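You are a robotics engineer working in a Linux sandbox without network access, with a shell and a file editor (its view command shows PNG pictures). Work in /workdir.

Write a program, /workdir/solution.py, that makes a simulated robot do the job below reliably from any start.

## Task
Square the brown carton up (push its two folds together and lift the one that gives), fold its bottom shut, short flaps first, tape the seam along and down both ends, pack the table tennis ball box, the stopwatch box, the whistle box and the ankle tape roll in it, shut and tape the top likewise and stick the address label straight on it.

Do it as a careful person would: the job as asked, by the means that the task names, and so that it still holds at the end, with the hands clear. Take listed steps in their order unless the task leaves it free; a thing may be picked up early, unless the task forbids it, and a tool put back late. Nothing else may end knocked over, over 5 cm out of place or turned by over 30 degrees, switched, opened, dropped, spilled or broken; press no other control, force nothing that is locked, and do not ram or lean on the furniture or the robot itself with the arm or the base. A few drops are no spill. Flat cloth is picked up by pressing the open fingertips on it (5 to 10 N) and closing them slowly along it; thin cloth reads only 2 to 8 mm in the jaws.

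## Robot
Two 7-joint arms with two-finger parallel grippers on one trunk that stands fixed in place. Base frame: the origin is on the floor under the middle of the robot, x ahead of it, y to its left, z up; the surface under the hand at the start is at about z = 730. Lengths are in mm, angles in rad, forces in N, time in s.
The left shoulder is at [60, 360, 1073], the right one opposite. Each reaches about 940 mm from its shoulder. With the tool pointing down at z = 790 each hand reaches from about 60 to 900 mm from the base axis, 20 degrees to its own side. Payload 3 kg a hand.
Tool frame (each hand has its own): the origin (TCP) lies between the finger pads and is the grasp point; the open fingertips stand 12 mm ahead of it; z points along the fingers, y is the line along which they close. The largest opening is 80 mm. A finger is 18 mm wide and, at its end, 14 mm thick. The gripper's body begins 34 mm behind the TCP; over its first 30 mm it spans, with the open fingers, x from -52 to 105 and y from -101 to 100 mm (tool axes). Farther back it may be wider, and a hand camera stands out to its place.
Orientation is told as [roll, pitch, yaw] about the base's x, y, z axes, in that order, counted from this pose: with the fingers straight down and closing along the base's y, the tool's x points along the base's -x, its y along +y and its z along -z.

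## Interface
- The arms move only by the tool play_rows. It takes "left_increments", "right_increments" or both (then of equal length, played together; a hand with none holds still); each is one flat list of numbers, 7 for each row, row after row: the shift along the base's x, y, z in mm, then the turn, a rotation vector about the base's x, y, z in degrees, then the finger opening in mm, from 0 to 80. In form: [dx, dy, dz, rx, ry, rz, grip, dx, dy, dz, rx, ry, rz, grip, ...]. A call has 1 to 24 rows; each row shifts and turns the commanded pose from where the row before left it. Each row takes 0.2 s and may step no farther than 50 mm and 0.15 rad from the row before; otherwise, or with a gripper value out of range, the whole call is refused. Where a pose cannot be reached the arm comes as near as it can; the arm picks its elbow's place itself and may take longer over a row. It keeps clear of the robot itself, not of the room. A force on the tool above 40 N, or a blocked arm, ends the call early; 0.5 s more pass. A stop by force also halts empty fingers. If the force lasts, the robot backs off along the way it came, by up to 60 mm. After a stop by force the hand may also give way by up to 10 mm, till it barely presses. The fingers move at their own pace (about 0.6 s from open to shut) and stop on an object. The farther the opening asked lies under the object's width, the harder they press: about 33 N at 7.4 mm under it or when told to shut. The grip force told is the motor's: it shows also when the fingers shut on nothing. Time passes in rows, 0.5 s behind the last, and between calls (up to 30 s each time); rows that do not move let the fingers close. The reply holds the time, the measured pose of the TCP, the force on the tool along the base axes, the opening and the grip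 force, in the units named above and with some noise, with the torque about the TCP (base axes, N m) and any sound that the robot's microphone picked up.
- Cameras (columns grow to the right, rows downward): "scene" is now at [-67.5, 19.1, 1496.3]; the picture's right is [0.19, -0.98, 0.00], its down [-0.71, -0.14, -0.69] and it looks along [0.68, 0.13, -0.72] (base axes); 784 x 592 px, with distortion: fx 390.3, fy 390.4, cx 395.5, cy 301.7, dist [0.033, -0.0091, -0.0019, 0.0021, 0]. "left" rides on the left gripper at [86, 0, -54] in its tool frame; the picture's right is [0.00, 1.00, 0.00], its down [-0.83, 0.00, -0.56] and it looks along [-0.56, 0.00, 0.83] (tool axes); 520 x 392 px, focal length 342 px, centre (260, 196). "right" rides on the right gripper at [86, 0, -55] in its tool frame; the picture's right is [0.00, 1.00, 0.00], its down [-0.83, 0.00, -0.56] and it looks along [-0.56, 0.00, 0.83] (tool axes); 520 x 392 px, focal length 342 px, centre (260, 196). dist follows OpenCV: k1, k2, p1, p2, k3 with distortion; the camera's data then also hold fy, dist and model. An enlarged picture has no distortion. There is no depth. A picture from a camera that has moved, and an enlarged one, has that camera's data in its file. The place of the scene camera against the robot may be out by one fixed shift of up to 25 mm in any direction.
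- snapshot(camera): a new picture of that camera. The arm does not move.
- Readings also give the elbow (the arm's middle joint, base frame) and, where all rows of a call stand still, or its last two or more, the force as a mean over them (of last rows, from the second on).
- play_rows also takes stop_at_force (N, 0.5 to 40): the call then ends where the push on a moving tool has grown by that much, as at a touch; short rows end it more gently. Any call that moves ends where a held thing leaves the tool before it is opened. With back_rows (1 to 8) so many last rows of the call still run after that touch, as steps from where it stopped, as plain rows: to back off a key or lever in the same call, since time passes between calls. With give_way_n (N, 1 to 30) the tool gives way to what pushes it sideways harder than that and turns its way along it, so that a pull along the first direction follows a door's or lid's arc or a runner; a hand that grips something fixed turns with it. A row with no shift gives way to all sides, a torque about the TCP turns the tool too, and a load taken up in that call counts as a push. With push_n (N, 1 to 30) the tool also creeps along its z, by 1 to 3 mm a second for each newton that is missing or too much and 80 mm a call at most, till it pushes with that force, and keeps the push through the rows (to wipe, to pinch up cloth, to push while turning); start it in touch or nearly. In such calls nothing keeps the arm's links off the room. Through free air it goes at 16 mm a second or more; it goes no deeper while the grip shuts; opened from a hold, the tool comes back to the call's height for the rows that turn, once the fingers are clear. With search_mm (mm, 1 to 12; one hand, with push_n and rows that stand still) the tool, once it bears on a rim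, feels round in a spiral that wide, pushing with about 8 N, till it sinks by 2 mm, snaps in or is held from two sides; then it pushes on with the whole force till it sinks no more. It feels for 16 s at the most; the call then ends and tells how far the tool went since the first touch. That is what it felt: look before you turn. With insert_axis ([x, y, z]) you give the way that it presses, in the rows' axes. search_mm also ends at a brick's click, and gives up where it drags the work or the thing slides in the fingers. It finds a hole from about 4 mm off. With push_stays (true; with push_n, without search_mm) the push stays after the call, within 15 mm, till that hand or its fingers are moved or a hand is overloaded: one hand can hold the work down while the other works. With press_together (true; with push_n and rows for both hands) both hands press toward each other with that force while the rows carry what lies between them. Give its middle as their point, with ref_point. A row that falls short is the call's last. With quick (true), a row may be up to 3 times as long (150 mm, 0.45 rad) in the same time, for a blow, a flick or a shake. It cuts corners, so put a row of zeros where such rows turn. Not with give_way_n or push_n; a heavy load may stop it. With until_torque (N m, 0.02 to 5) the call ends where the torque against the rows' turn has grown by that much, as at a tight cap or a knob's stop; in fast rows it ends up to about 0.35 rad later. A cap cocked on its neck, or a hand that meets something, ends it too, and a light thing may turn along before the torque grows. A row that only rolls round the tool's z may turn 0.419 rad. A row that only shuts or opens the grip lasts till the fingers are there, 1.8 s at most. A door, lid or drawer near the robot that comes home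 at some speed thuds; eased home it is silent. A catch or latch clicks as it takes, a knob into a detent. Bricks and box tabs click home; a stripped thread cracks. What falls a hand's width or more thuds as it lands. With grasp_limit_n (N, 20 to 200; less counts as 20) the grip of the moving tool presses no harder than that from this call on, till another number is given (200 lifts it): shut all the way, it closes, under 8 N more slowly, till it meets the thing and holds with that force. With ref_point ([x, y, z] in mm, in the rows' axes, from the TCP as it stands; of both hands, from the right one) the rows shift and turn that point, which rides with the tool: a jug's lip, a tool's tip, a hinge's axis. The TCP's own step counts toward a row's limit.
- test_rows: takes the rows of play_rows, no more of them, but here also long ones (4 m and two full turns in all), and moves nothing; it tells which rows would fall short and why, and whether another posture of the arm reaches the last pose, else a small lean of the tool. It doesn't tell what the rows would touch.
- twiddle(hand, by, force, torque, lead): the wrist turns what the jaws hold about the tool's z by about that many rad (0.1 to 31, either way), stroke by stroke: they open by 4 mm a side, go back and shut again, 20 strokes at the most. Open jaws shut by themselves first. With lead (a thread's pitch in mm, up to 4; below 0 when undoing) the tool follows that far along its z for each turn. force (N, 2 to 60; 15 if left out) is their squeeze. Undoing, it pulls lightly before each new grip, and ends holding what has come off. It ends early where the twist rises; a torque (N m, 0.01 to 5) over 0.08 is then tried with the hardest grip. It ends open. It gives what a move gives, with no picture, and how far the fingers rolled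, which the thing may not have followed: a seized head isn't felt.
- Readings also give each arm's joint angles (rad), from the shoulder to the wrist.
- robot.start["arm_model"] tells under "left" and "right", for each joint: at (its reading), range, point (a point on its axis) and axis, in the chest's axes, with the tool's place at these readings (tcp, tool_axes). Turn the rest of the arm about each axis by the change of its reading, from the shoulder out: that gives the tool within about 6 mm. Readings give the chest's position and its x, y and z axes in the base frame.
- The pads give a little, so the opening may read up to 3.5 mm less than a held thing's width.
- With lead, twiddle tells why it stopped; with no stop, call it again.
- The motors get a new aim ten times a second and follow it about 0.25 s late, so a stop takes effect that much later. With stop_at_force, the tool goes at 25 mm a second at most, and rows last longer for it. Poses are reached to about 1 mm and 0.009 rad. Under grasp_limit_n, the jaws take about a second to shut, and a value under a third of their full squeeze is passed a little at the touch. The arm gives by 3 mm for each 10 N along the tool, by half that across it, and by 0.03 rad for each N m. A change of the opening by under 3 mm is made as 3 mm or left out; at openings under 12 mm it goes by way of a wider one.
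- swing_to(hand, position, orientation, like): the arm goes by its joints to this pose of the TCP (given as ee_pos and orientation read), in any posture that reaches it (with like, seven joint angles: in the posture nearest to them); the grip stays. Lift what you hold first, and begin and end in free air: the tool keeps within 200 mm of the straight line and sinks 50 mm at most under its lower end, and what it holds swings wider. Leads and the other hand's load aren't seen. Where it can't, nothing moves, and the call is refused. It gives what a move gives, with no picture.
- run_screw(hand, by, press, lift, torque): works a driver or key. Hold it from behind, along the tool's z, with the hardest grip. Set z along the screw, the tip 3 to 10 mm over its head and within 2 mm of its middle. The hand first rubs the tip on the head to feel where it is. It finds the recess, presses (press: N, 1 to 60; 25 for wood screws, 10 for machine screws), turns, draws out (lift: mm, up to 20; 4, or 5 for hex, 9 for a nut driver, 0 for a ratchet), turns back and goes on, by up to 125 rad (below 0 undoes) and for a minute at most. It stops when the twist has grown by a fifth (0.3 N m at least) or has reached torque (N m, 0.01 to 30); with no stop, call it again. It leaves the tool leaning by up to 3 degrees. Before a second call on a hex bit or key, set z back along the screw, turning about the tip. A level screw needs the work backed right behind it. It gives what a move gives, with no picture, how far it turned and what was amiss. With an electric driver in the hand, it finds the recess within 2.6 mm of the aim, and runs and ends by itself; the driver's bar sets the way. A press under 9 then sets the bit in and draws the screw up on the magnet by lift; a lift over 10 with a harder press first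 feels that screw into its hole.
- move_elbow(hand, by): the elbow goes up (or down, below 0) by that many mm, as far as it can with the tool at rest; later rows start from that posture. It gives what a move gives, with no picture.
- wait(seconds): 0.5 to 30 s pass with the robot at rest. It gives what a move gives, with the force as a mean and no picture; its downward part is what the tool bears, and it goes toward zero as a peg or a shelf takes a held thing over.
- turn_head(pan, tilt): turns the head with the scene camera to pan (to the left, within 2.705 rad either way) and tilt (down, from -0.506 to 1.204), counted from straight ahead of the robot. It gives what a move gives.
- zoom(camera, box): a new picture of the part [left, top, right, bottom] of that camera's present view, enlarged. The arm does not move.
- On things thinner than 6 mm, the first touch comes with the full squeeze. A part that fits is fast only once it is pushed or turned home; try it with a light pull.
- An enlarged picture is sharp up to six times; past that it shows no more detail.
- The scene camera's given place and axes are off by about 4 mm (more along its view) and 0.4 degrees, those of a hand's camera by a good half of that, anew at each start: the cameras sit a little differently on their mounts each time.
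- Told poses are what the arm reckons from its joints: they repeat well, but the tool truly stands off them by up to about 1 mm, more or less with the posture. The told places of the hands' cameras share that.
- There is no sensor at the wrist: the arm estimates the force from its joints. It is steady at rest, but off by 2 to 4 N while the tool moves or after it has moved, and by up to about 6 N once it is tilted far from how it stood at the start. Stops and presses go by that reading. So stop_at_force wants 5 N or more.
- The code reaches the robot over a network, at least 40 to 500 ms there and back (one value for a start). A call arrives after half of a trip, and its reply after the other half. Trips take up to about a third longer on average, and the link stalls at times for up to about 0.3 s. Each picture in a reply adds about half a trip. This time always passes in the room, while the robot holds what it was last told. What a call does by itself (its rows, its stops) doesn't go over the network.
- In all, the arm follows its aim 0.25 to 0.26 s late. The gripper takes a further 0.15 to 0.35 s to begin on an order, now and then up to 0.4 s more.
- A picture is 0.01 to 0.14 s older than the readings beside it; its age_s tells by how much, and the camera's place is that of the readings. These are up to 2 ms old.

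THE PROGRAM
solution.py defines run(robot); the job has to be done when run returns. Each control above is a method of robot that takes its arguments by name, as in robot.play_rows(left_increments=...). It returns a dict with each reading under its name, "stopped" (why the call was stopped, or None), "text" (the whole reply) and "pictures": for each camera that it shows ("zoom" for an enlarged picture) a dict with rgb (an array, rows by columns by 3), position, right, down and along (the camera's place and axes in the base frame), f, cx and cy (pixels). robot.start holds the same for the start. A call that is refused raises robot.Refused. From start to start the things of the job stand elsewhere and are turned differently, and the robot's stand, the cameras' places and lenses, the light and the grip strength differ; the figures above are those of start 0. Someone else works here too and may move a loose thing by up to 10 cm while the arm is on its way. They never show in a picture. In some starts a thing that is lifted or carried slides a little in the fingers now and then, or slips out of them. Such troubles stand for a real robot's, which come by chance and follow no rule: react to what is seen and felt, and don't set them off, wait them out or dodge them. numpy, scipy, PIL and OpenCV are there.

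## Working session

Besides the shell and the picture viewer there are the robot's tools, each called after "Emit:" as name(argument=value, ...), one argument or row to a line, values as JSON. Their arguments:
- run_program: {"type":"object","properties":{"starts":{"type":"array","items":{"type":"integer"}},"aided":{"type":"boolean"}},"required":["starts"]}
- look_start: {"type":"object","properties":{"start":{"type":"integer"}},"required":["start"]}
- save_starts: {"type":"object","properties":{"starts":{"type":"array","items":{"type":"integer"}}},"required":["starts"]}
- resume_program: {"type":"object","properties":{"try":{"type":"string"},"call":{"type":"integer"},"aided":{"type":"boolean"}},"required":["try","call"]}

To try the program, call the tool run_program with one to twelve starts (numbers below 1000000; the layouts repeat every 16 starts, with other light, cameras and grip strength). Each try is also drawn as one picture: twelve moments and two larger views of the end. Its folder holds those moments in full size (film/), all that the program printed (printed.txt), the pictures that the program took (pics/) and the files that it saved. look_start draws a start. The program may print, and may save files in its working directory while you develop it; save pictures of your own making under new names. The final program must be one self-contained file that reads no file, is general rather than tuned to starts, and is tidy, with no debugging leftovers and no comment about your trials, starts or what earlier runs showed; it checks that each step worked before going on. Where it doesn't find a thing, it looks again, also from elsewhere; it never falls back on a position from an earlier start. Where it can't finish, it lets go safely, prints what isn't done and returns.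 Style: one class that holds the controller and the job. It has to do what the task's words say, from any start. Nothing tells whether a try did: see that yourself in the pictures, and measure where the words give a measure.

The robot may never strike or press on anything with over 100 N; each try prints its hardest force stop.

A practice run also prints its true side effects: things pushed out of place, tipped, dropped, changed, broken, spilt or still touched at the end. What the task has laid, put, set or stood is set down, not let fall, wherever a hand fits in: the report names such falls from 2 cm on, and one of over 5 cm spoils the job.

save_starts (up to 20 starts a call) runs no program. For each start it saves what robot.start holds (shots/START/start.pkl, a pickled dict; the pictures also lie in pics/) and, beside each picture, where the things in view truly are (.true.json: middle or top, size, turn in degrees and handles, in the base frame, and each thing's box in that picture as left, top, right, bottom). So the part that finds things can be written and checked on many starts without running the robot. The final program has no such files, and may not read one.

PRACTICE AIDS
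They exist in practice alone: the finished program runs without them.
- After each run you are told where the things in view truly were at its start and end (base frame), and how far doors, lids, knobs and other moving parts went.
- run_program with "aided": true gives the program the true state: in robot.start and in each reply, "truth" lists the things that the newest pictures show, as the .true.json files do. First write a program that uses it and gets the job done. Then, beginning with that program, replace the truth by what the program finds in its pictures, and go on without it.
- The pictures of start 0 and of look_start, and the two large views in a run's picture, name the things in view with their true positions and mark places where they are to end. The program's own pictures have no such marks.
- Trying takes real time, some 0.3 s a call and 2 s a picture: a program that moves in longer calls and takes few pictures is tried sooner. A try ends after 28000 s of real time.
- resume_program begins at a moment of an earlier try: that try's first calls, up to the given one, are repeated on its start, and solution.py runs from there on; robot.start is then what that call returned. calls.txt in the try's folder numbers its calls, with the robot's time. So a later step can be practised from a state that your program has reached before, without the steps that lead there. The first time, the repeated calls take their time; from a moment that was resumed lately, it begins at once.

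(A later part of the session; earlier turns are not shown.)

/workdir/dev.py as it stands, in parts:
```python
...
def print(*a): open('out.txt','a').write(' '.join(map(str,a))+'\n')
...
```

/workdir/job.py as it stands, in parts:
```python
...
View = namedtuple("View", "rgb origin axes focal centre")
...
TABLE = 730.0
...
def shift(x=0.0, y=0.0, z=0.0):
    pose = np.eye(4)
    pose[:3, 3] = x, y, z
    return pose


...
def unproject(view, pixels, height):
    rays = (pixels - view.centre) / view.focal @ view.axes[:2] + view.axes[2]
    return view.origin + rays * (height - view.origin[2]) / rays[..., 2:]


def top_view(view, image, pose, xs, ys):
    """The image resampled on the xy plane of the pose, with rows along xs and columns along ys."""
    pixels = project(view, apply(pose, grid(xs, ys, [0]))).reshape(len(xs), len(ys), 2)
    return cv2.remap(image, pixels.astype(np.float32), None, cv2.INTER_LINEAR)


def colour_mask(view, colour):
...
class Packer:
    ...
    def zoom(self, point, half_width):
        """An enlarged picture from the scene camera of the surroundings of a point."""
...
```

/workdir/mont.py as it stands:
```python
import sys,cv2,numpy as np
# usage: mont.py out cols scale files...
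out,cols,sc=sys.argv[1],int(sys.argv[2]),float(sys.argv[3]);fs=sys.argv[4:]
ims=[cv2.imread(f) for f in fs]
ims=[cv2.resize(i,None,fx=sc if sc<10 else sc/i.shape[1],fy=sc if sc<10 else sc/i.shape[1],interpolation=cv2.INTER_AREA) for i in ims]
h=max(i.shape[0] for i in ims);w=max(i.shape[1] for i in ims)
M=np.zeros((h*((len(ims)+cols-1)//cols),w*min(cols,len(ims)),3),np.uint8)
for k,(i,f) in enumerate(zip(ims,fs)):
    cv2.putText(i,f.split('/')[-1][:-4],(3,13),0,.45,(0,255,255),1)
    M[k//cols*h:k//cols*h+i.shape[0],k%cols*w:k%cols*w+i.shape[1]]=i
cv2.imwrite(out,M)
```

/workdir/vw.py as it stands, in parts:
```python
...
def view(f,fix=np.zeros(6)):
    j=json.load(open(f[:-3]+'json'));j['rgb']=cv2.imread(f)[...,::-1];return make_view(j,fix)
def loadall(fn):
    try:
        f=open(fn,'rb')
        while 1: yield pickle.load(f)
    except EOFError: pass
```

View /workdir/runs/072_start106/pics/397_zoom.png

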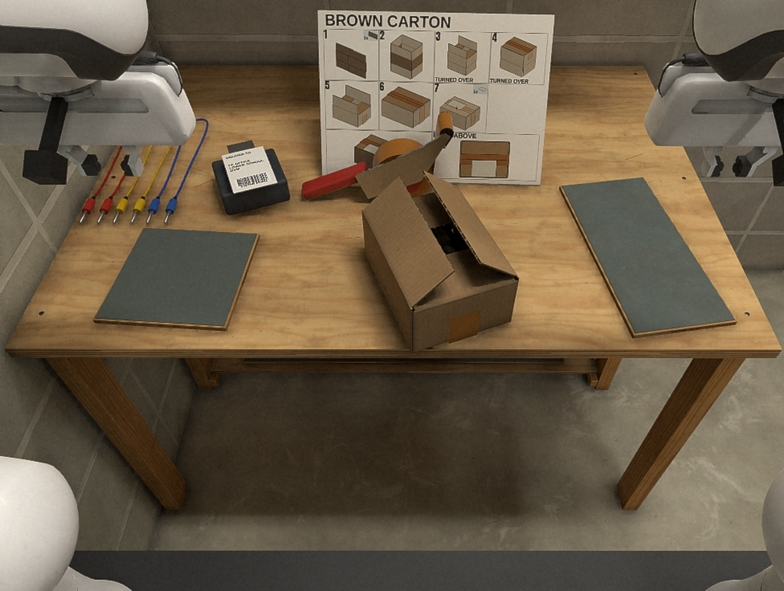

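```bash
cd /workdir; grep -h -B0 "left the tool" runs/*/out.txt | grep -E "^Could" | sed -E 's/stopped in row [0-9]+ //; s/; the commanded.*//' | sort | uniq -c
```

```text
      2 Could not lay the label on: (left hand): the held thing left the tool
      5 Could not pack the stopwatch box: (left hand): the held thing left the tool
      3 Could not pack the table tennis ball box: (left hand): the held thing left the tool
      1 Could not pack the whistle box: (left hand): the held thing left the tool
      1 Could not stick the label on: (left hand): the held thing left the tool
      1 Could not take the hands away: stopped (right hand): the held thing left the tool
      1 Could not tape the bottom: (right hand): the held thing left the tool
      1 Could not tape the top: (right hand): the held thing left the tool
```

```bash
cd /workdir && grep -l -E "Could not (tape|take).*right hand.*left the tool" runs/*/out.txt; for f in $(grep -l -E "Could not (tape).*right hand.*left the tool" runs/*/out.txt); do grep -B7 -m1 -E "Could not (tape).*right hand.*left the tool" $f | cut -c1-170; done; echo; python3 - <<'E'
L=open('/workdir/runs/072_start101/calls.txt').read().split('\n')
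print(' | '.join(l.replace(' s ',' ').replace('play_rows','P') for l in L[195:300]))
E
ls runs/072_start101/pics | grep png | tr '\n' ' '; ls runs/072_start101/film
```

```text
runs/059_start20/out.txt
runs/059_start31/out.txt
runs/061_start31/out.txt
    R take_gun:909 c143 (432,-332,769) e (-0.0,0.2,0.1) F (1,-1,1) w 46.3 ey -384 q (-0.3,0.5,0.5,2.8,0.5,-0.5,-0.4) 
    R take_gun:910 c144 (431,-332,769) e (-0.3,0.1,0.1) F (-2,-1,3) w 22.1 ey -383 q (-0.3,0.5,0.5,2.8,0.5,-0.5,-0.4) 
  ~ c145 red tape gun moved (-3,-7,0) t 0
  ! c145 stopped in row 4 (right hand): the held thing left the tool; cp is now the measured one
    R home:519 c145 (431,-331,886) e (0.0,0.0,0.0) F (-1,0,1) w 0.0 ey -324 q (-0.3,-0.2,0.6,3.0,0.6,0.0,-0.3) 
  X move:1270 < home:519 < take_gun:913 < tape_seam:950
  T (556,-24,908,29) t 90 bbf=44 fbf=42 rbf=87
Could not tape the bottom: stopped in row 4 (right hand): the held thing left the tool; the commanded pose is now the measured one
    R take_gun:919 c345 (431,-332,769) e (-0.2,-0.4,0.3) F (1,0,1) w 45.8 ey -385 q (-0.3,0.5,0.5,2.8,0.6,-0.5,-0.4) 
    R take_gun:920 c346 (430,-332,769) e (-0.5,-0.5,-0.1) F (0,-0,-0) w 22.1 ey -385 q (-0.3,0.5,0.5,2.8,0.6,-0.5,-0.4) 
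  ~ c347 red tape gun moved (-3,-26,0) t 0
  ! c347 stopped in row 4 (right hand): the held thing left the tool; cp is now the measured one
    R home:529 c347 (430,-332,896) e (0.0,0.0,0.0) F (2,0,-1) w 0.0 ey -316 q (-0.3,-0.2,0.6,3.0,0.6,0.1,-0.3) 
  X move:1291 < home:529 < take_gun:923 < tape_seam:966
  T (560,-24,829,27) t 90 ankl(26,2,732)y-36t44 btf=44 ltf=87 stop(84,-7,737)y0t0 tabl(-87,-2,737)y2t0 whis(-5,-24,733)y0t0
Could not tape the top: stopped in row 4 (right hand): the held thing left the tool; the commanded pose is now the measured one

196 454.9 zoom | 197 457.3 P | 198 459.2 P | 199 461.4 P | 200 463.4 P | 201 463.8 snapshot | 202 465.6 P | 203 469.5 swing_to | 204 470.0 zoom | 205 474.5 P | 206 478.6 P | 207 480.8 P | 208 486.6 P | 209 488.2 P | 210 489.8 P | 211 492.1 P | 212 495.9 swing_to | 213 498.7 swing_to | 214 499.2 zoom | 215 500.1 zoom | 216 500.9 zoom | 217 501.7 zoom | 218 502.5 zoom | 219 503.2 zoom | 220 504.0 zoom | 221 504.9 zoom | 222 507.2 P | 223 509.2 P | 224 510.6 P | 225 513.7 P | 226 514.1 snapshot | 227 517.3 P | 228 519.9 swing_to | 229 520.3 zoom | 230 521.1 zoom | 231 521.8 zoom | 232 522.6 zoom | 233 523.4 zoom | 234 524.2 zoom | 235 525.0 zoom | 236 525.9 zoom | 237 529.7 P | 238 532.6 P | 239 535.7 P | 240 536.1 snapshot | 241 539.1 P | 242 541.8 P | 243 543.7 P | 244 547.2 P | 245 548.8 P | 246 550.4 P | 247 552.0 P | 248 553.5 P | 249 554.0 zoom | 250 554.8 zoom | 251 555.5 zoom | 252 556.4 zoom | 253 557.1 zoom | 254 557.9 zoom | 255 558.6 zoom | 256 559.5 zoom | 257 560.4 zoom | 258 561.2 zoom | 259 565.3 P | 260 565.8 snapshot | 261 567.5 P | 262 571.6 P | 263 573.1 P | 264 574.6 P | 265 575.0 zoom | 266 575.8 zoom | 267 576.6 zoom | 268 577.5 zoom | 269 578.2 zoom | 270 579.0 zoom | 271 579.8 zoom | 272 580.6 zoom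 | 273 581.4 zoom | 274 582.2 zoom | 275 584.1 P | 276 587.3 P | 277 587.7 snapshot | 278 590.6 P | 279 593.2 P | 280 595.1 P | 281 597.8 P | 282 598.3 zoom | 283 602.0 P | 284 607.7 P | 285 611.1 P | 286 614.7 P | 287 616.6 P | 288 618.5 P | 289 620.7 P | 290 622.6 P | 291 626.0 P | 292 628.3 P | 293 631.8 P | 294 633.2 P | 295 633.6 snapshot | 296 635.2 P | 297 638.2 swing_to | 298 638.6 zoom | 299 639.5 zoom | 300 640.2 zoom
000_left.png 000_right.png 000_scene.png 007_scene.png 008_zoom.png 010_zoom.png 011_zoom.png 015_zoom.png 016_zoom.png 023_zoom.png 025_zoom.png 026_zoom.png 027_zoom.png 028_zoom.png 029_zoom.png 030_zoom.png 031_zoom.png 033_zoom.png 034_zoom.png 035_zoom.png 036_zoom.png 037_zoom.png 038_zoom.png 040_zoom.png 052_zoom.png 053_zoom.png 079_zoom.png 080_zoom.png 092_zoom.png 093_zoom.png 101_zoom.png 108_zoom.png 109_zoom.png 123_zoom.png 129_zoom.png 130_zoom.png 131_zoom.png 135_right.png 141_zoom.png 175_zoom.png 180_left.png 186_zoom.png 191_left.png 195_zoom.png 196_zoom.png 199_right.png 205_zoom.png 237_zoom.png 243_left.png 246_zoom.png 257_zoom.png 258_zoom.png 259_zoom.png 260_zoom.png 261_zoom.png 262_zoom.png 263_zoom.png 264_zoom.png 270_left.png 273_zoom.png 274_zoom.png 275_zoom.png 276_zoom.png 277_zoom.png 278_zoom.png 279_zoom.png 280_zoom.png 284_left.png 294_zoom.png 295_zoom.png 296_zoom.png 297_zoom.png 298_zoom.png 299_zoom.png 300_zoom.png 301_zoom.png 302_zoom.png 303_zoom.png 305_left.png 311_zoom.png 312_zoom.png 313_zoom.png 314_zoom.png 315_zoom.png 316_zoom.png 317_zoom.png 318_zoom.png 319_zoom.png 320_zoom.png 323_left.png 328_zoom.png 342_left.png 346_zoom.png 347_zoom.png 348_zoom.png 349_zoom.png 350_zoom.png 351_zoom.png 356_left.png 361_zoom.png 375_left.png 378_zoom.png 379_zoom.png 380_zoom.png 381_zoom.png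 387_left.png 392_zoom.png 402_left.png 405_zoom.png 406_zoom.png 411_left.png 416_zoom.png 426_left.png 429_zoom.png 441_zoom.png 442_zoom.png 448_zoom.png 454_zoom.png 455_zoom.png 469_zoom.png 475_zoom.png 476_zoom.png 477_zoom.png 480_right.png 486_zoom.png 515_zoom.png 520_left.png 523_zoom.png 525_zoom.png 526_zoom.png 538_zoom.png 564_zoom.png 565_zoom.png 00_0s.png
01_33s.png
02_82s.png
03_120s.png
04_177s.png
05_252s.png
06_389s.png
07_542s.png
08_672s.png
09_790s.png
10_979s.png
11_1119s.png
```

View /workdir/runs/072_start101/film.png

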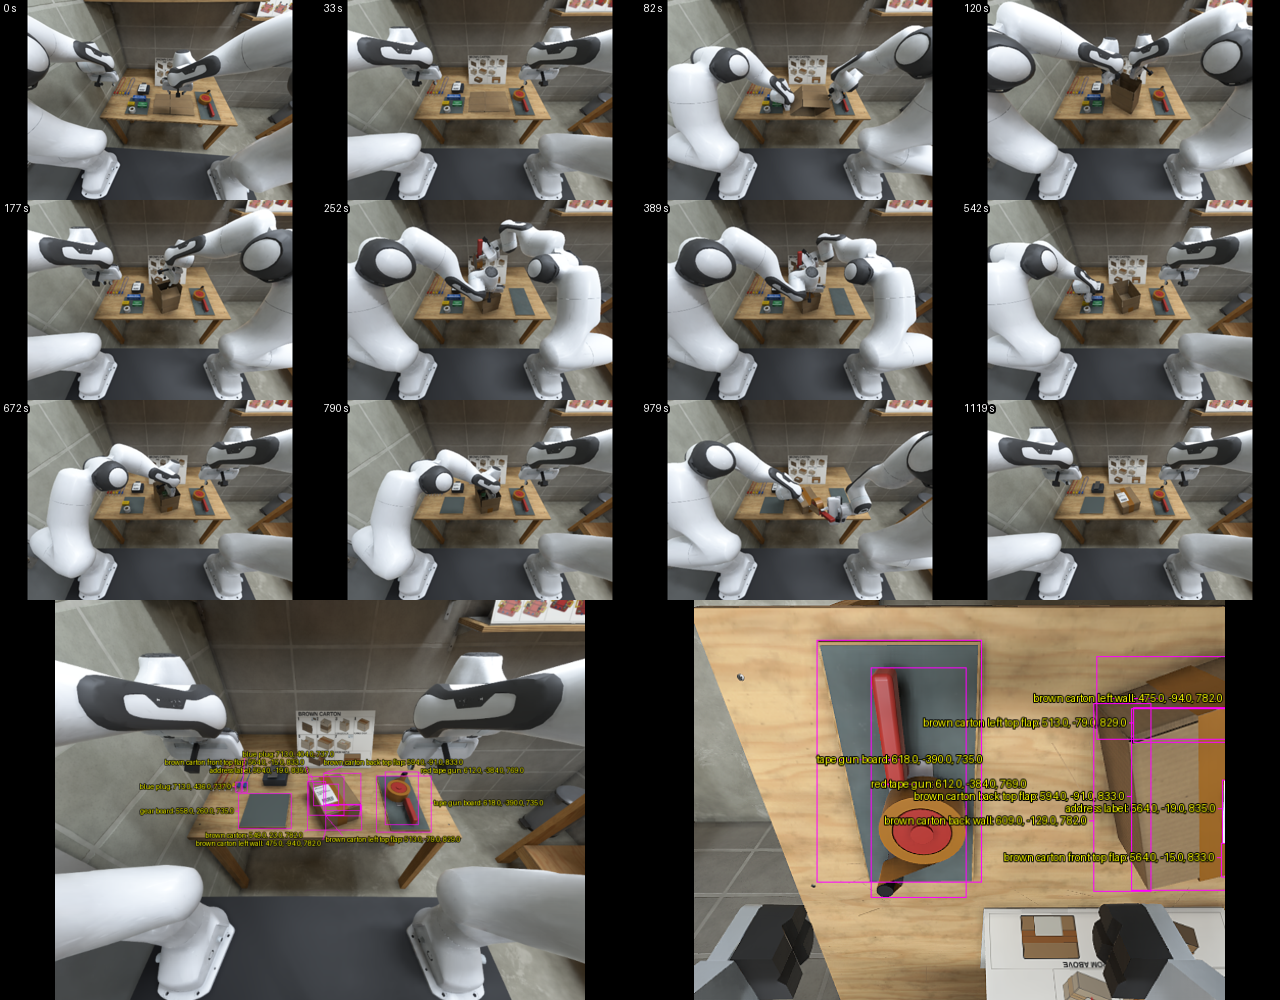

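```bash
cd /workdir && P=runs/072_start101/pics; python3 mont.py v/m.png 3 520 $P/264_zoom.png $P/270_left.png $P/280_zoom.png $P/284_left.png $P/294_zoom.png $P/301_zoom.png $P/305_left.png $P/311_zoom.png $P/320_zoom.png; cat $P/284_left.json | head -c 600; echo;  cat $P/305_left.json | head -c 600
```

```text
{"position": [612.1, 369.1, 859.0], "right": [0.9999, 0.0114, 0.0031], "down": [0.0069, -0.7732, 0.6342], "along": [0.0096, -0.6341, -0.7732], "f": 342.2, "cx": 260.0, "cy": 196.0, "age_s": 0.093}
{"position": [559.4, 19.2, 1043.1], "right": [0.9246, 0.3807, -0.0041], "down": [0.3477, -0.84, 0.4166], "along": [0.1551, -0.3867, -0.9091], "f": 342.2, "cx": 260.0, "cy": 196.0, "age_s": 0.088}
```

View /workdir/v/m.png

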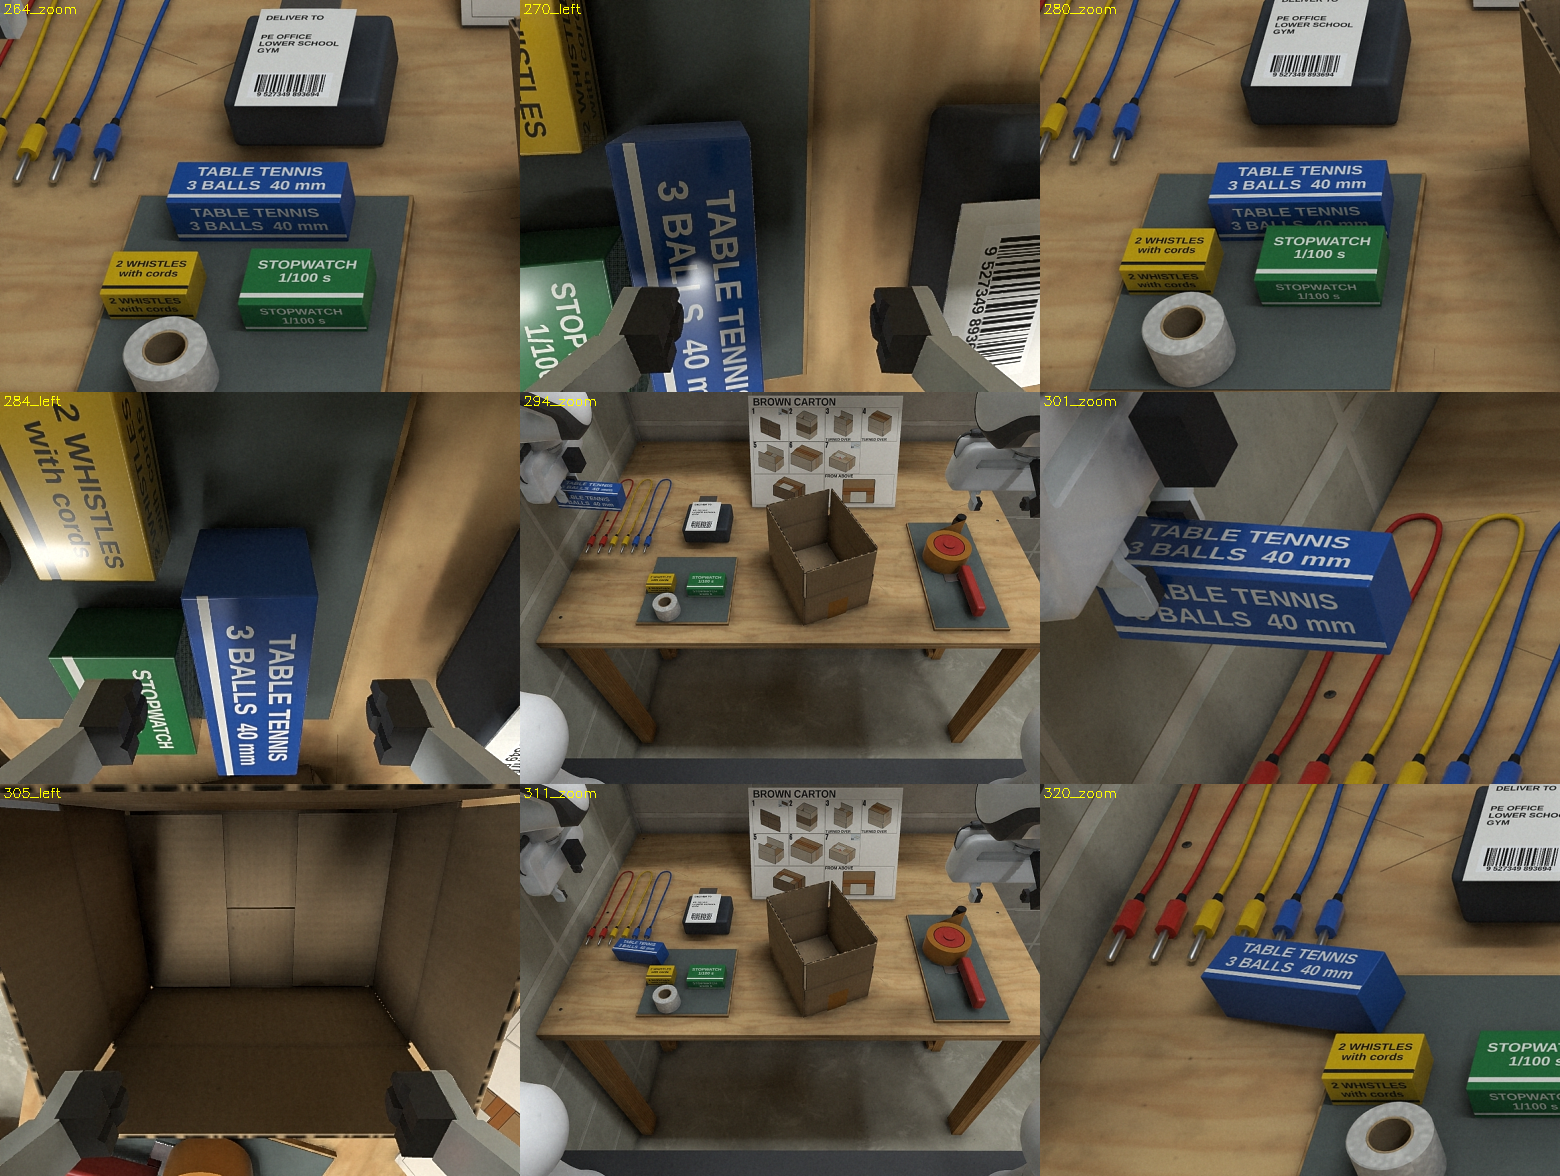

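```bash
cd /workdir && cat vw.py; cat > t19.py <<'E'
from vw import *
from job import *
import glob
v=view('runs/072_start101/pics/301_zoom.png')
for z in (985,1000): print('TT right end top',unproject(v,np.array([[530,215],[560,290.]]),z).round())
ims=[]
for s in (100,101,106,108):
    d=f'runs/072_start{s}/pics/'
    f=[f for f in sorted(glob.glob(d+'*zoom.png'))][5];v=view(f)
    xs,ys=np.arange(1100,200,-3.),np.arange(800,300,-1.5)
    im=top_view(v,v.rgb,shift(z=TABLE),xs,ys).copy()
    for y in (550,600,650,700): im[::6,int((800-y)/1.5)]=(255,255,0)
    ims.append(im)
cv2.imwrite('v/m.png',np.hstack(ims)[...,::-1])
E
python3 t19.py; P=runs/072_start101/pics; python3 mont.py v/m2.png 3 500 $P/175_zoom.png $P/180_left.png $P/237_zoom.png
```

```text
import sys;sys.path.insert(0,'/workdir')
from job import *
import json,glob,pickle
np.set_printoptions(suppress=True,precision=2,linewidth=220)
def view(f,fix=np.zeros(6)):
    j=json.load(open(f[:-3]+'json'));j['rgb']=cv2.imread(f)[...,::-1];return make_view(j,fix)
def loadall(fn):
    try:
        f=open(fn,'rb')
        while 1: yield pickle.load(f)
    except EOFError: pass
TT right end top [[638. 377. 985.]
 [599. 356. 985.]]
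TT right end top [[ 617.  366. 1000.]
 [ 579.  345. 1000.]]
```

View /workdir/v/m.png

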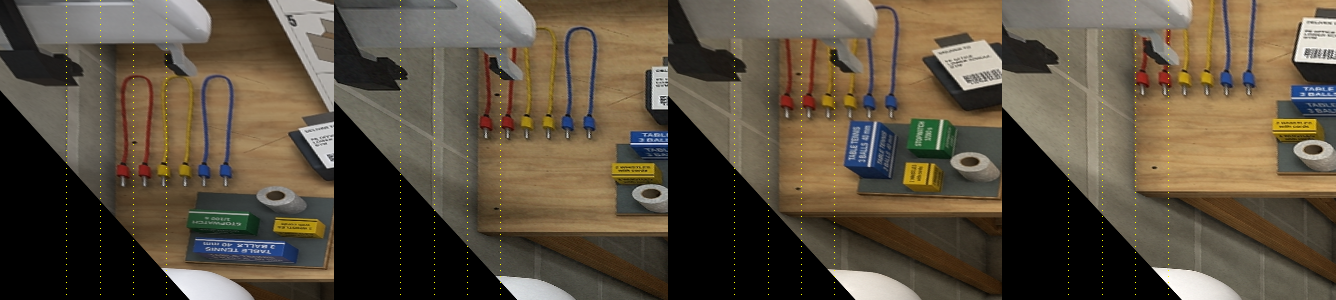

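View /workdir/v/m2.png

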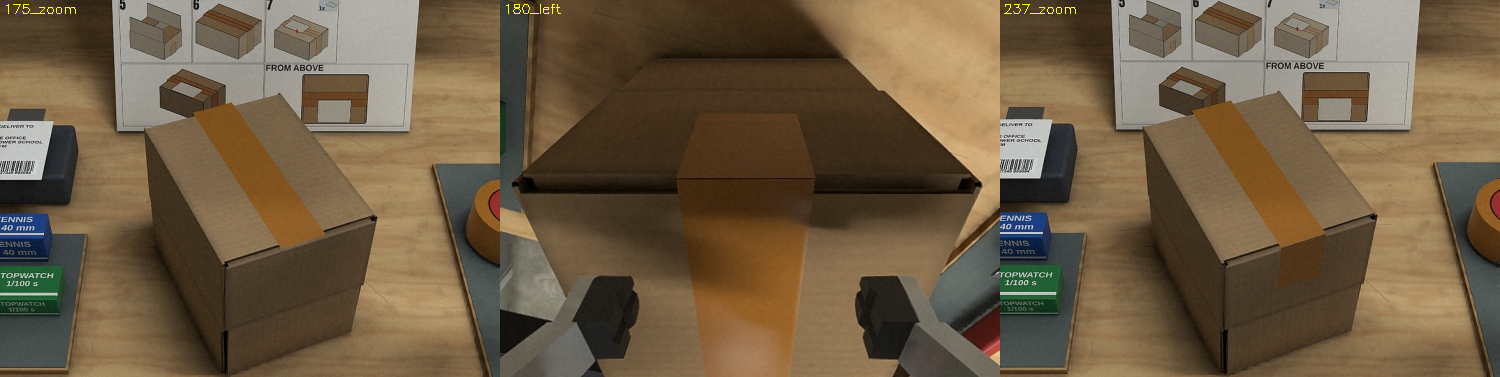

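```bash
cd /workdir && cat > t20.py <<'E'
from vw import *
def side(view,front):
    ys=np.arange(760,380,-2.0)
    wood=top_view(view,view.rgb[...,0]*colour_mask(view,"brown"),shift(z=TABLE),front+np.arange(10,400,4.0),ys)
    light=np.percentile(wood,80,axis=0)
    return ys[np.argmax(light>0.5*np.percentile(light,92))]
def side2(view,front):
    ys=np.arange(380,760,2.0)
    pic=np.log(top_view(view,view.rgb,shift(z=TABLE),front+np.arange(10,400,4.0),ys)+np.float32(5))
    warm=np.median(pic[...,0]-pic[...,2],0)
    d=warm[:-4]-warm[4:]
    return ys[np.argmax(d)+2],round(float(d.max()),2),round(float(np.sort(np.where(abs(np.arange(len(d))-d.argmax())>8,d,0))[-1]),2)
seen={}
for d in sorted(glob.glob('runs/0[5-7]*_*')):
    r=[x for x in loadall(d+'/stage.pkl') if x[3].get('overview')] if glob.glob(d+'/stage.pkl') else []
    if r: seen[int(d.split('start')[1])]=r[0][3]
for s in sorted(seen,key=lambda s:(s%16,s)):
    st=seen[s];v=View(*st['overview']);print(s%16,s,st['front'],side(v,st['front']),*side2(v,st['front']),end=' | ')
E
python3 t20.py
```

```text
0 48 408.0 576.0 388.0 0.59 0.4 | 1 49 456.0 672.0 626.0 0.4 0.26 | 2 50 410.0 574.0 398.0 0.58 0.41 | 3 51 396.0 626.0 628.0 0.39 0.16 | 4 52 258.0 620.0 388.0 0.41 0.38 | 5 53 406.0 576.0 576.0 0.38 0.25 | 6 38 408.0 676.0 676.0 0.37 0.21 | 6 54 408.0 760.0 676.0 0.36 0.34 | 7 55 306.0 626.0 628.0 0.4 0.15 | 7 71 306.0 626.0 628.0 0.38 0.2 | 8 40 406.0 574.0 574.0 0.4 0.17 | 8 56 408.0 574.0 574.0 0.39 0.16 | 9 41 406.0 574.0 574.0 0.38 0.25 | 9 57 408.0 572.0 574.0 0.39 0.1 | 10 42 458.0 622.0 440.0 0.57 0.39 | 10 58 458.0 626.0 444.0 0.59 0.4 | 11 43 356.0 622.0 624.0 0.41 0.06 | 11 59 358.0 624.0 626.0 0.41 0.15 | 12 44 494.0 576.0 576.0 0.38 0.13 | 12 60 506.0 576.0 576.0 0.35 0.11 | 13 45 408.0 574.0 574.0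 0.37 0.19 | 14 46 458.0 624.0 450.0 0.58 0.38 | 15 47 258.0 622.0 628.0 0.37 0.03 | 15 63 258.0 620.0 624.0 0.41 0.03 | 
```

```bash
cd /workdir && sed -i 's/warm=np.median(pic\[...,0\]-pic\[...,2\],0)/warm=np.percentile(pic[...,0]-pic[...,2],60,axis=0)/; s/ys=np.arange(380,760,2.0)/ys=np.arange(520,760,2.0)/' t20.py && python3 t20.py; echo; sed -i 's/,60,axis=0)/,75,axis=0)/' t20.py; python3 t20.py
```

```text
0 48 408.0 576.0 576.0 0.41 0.15 | 1 49 456.0 672.0 626.0 0.4 0.27 | 2 50 410.0 574.0 576.0 0.42 0.17 | 3 51 396.0 626.0 628.0 0.39 0.17 | 4 52 258.0 620.0 624.0 0.4 0.12 | 5 53 406.0 576.0 576.0 0.39 0.24 | 6 38 408.0 676.0 676.0 0.38 0.21 | 6 54 408.0 760.0 676.0 0.37 0.34 | 7 55 306.0 626.0 628.0 0.41 0.15 | 7 71 306.0 626.0 628.0 0.39 0.2 | 8 40 406.0 574.0 574.0 0.41 0.17 | 8 56 408.0 574.0 574.0 0.4 0.15 | 9 41 406.0 574.0 574.0 0.39 0.25 | 9 57 408.0 572.0 574.0 0.4 0.1 | 10 42 458.0 622.0 622.0 0.4 0.18 | 10 58 458.0 626.0 626.0 0.41 0.24 | 11 43 356.0 622.0 624.0 0.41 0.04 | 11 59 358.0 624.0 626.0 0.41 0.13 | 12 44 494.0 576.0 576.0 0.39 0.14 | 12 60 506.0 576.0 576.0 0.37 0.11 | 13 45 408.0 574.0 574.0 0.38 0.19 | 14 46 458.0 624.0 626.0 0.39 0.09 | 15 47 258.0 622.0 626.0 0.38 0.11 | 15 63 258.0 620.0 624.0 0.42 0.14 | 
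0 48 408.0 576.0 576.0 0.42 0.14 | 1 49 456.0 672.0 626.0 0.41 0.12 | 2 50 410.0 574.0 576.0 0.44 0.17 | 3 51 396.0 626.0 628.0 0.41 0.18 | 4 52 258.0 620.0 624.0 0.44 0.14 | 5 53 406.0 576.0 576.0 0.41 0.24 | 6 38 408.0 676.0 676.0 0.4 0.2 | 6 54 408.0 760.0 676.0 0.38 0.3 | 7 55 306.0 626.0 628.0 0.43 0.13 | 7 71 306.0 626.0 628.0 0.4 0.16 | 8 40 406.0 574.0 574.0 0.42 0.17 | 8 56 408.0 574.0 574.0 0.41 0.15 | 9 41 406.0 574.0 574.0 0.4 0.25 | 9 57 408.0 572.0 574.0 0.41 0.1 | 10 42 458.0 622.0 622.0 0.42 0.22 | 10 58 458.0 626.0 626.0 0.43 0.12 | 11 43 356.0 622.0 624.0 0.42 0.06 | 11 59 358.0 624.0 626.0 0.42 0.14 | 12 44 494.0 576.0 576.0 0.41 0.04 | 12 60 506.0 576.0 576.0 0.38 0.05 | 13 45 408.0 574.0 576.0 0.4 0.19 | 14 46 458.0 624.0 626.0 0.4 0.08 | 15 47 258.0 622.0 626.0 0.42 0.12 | 15 63 258.0 620.0 624.0 0.42 0.15 | 
```

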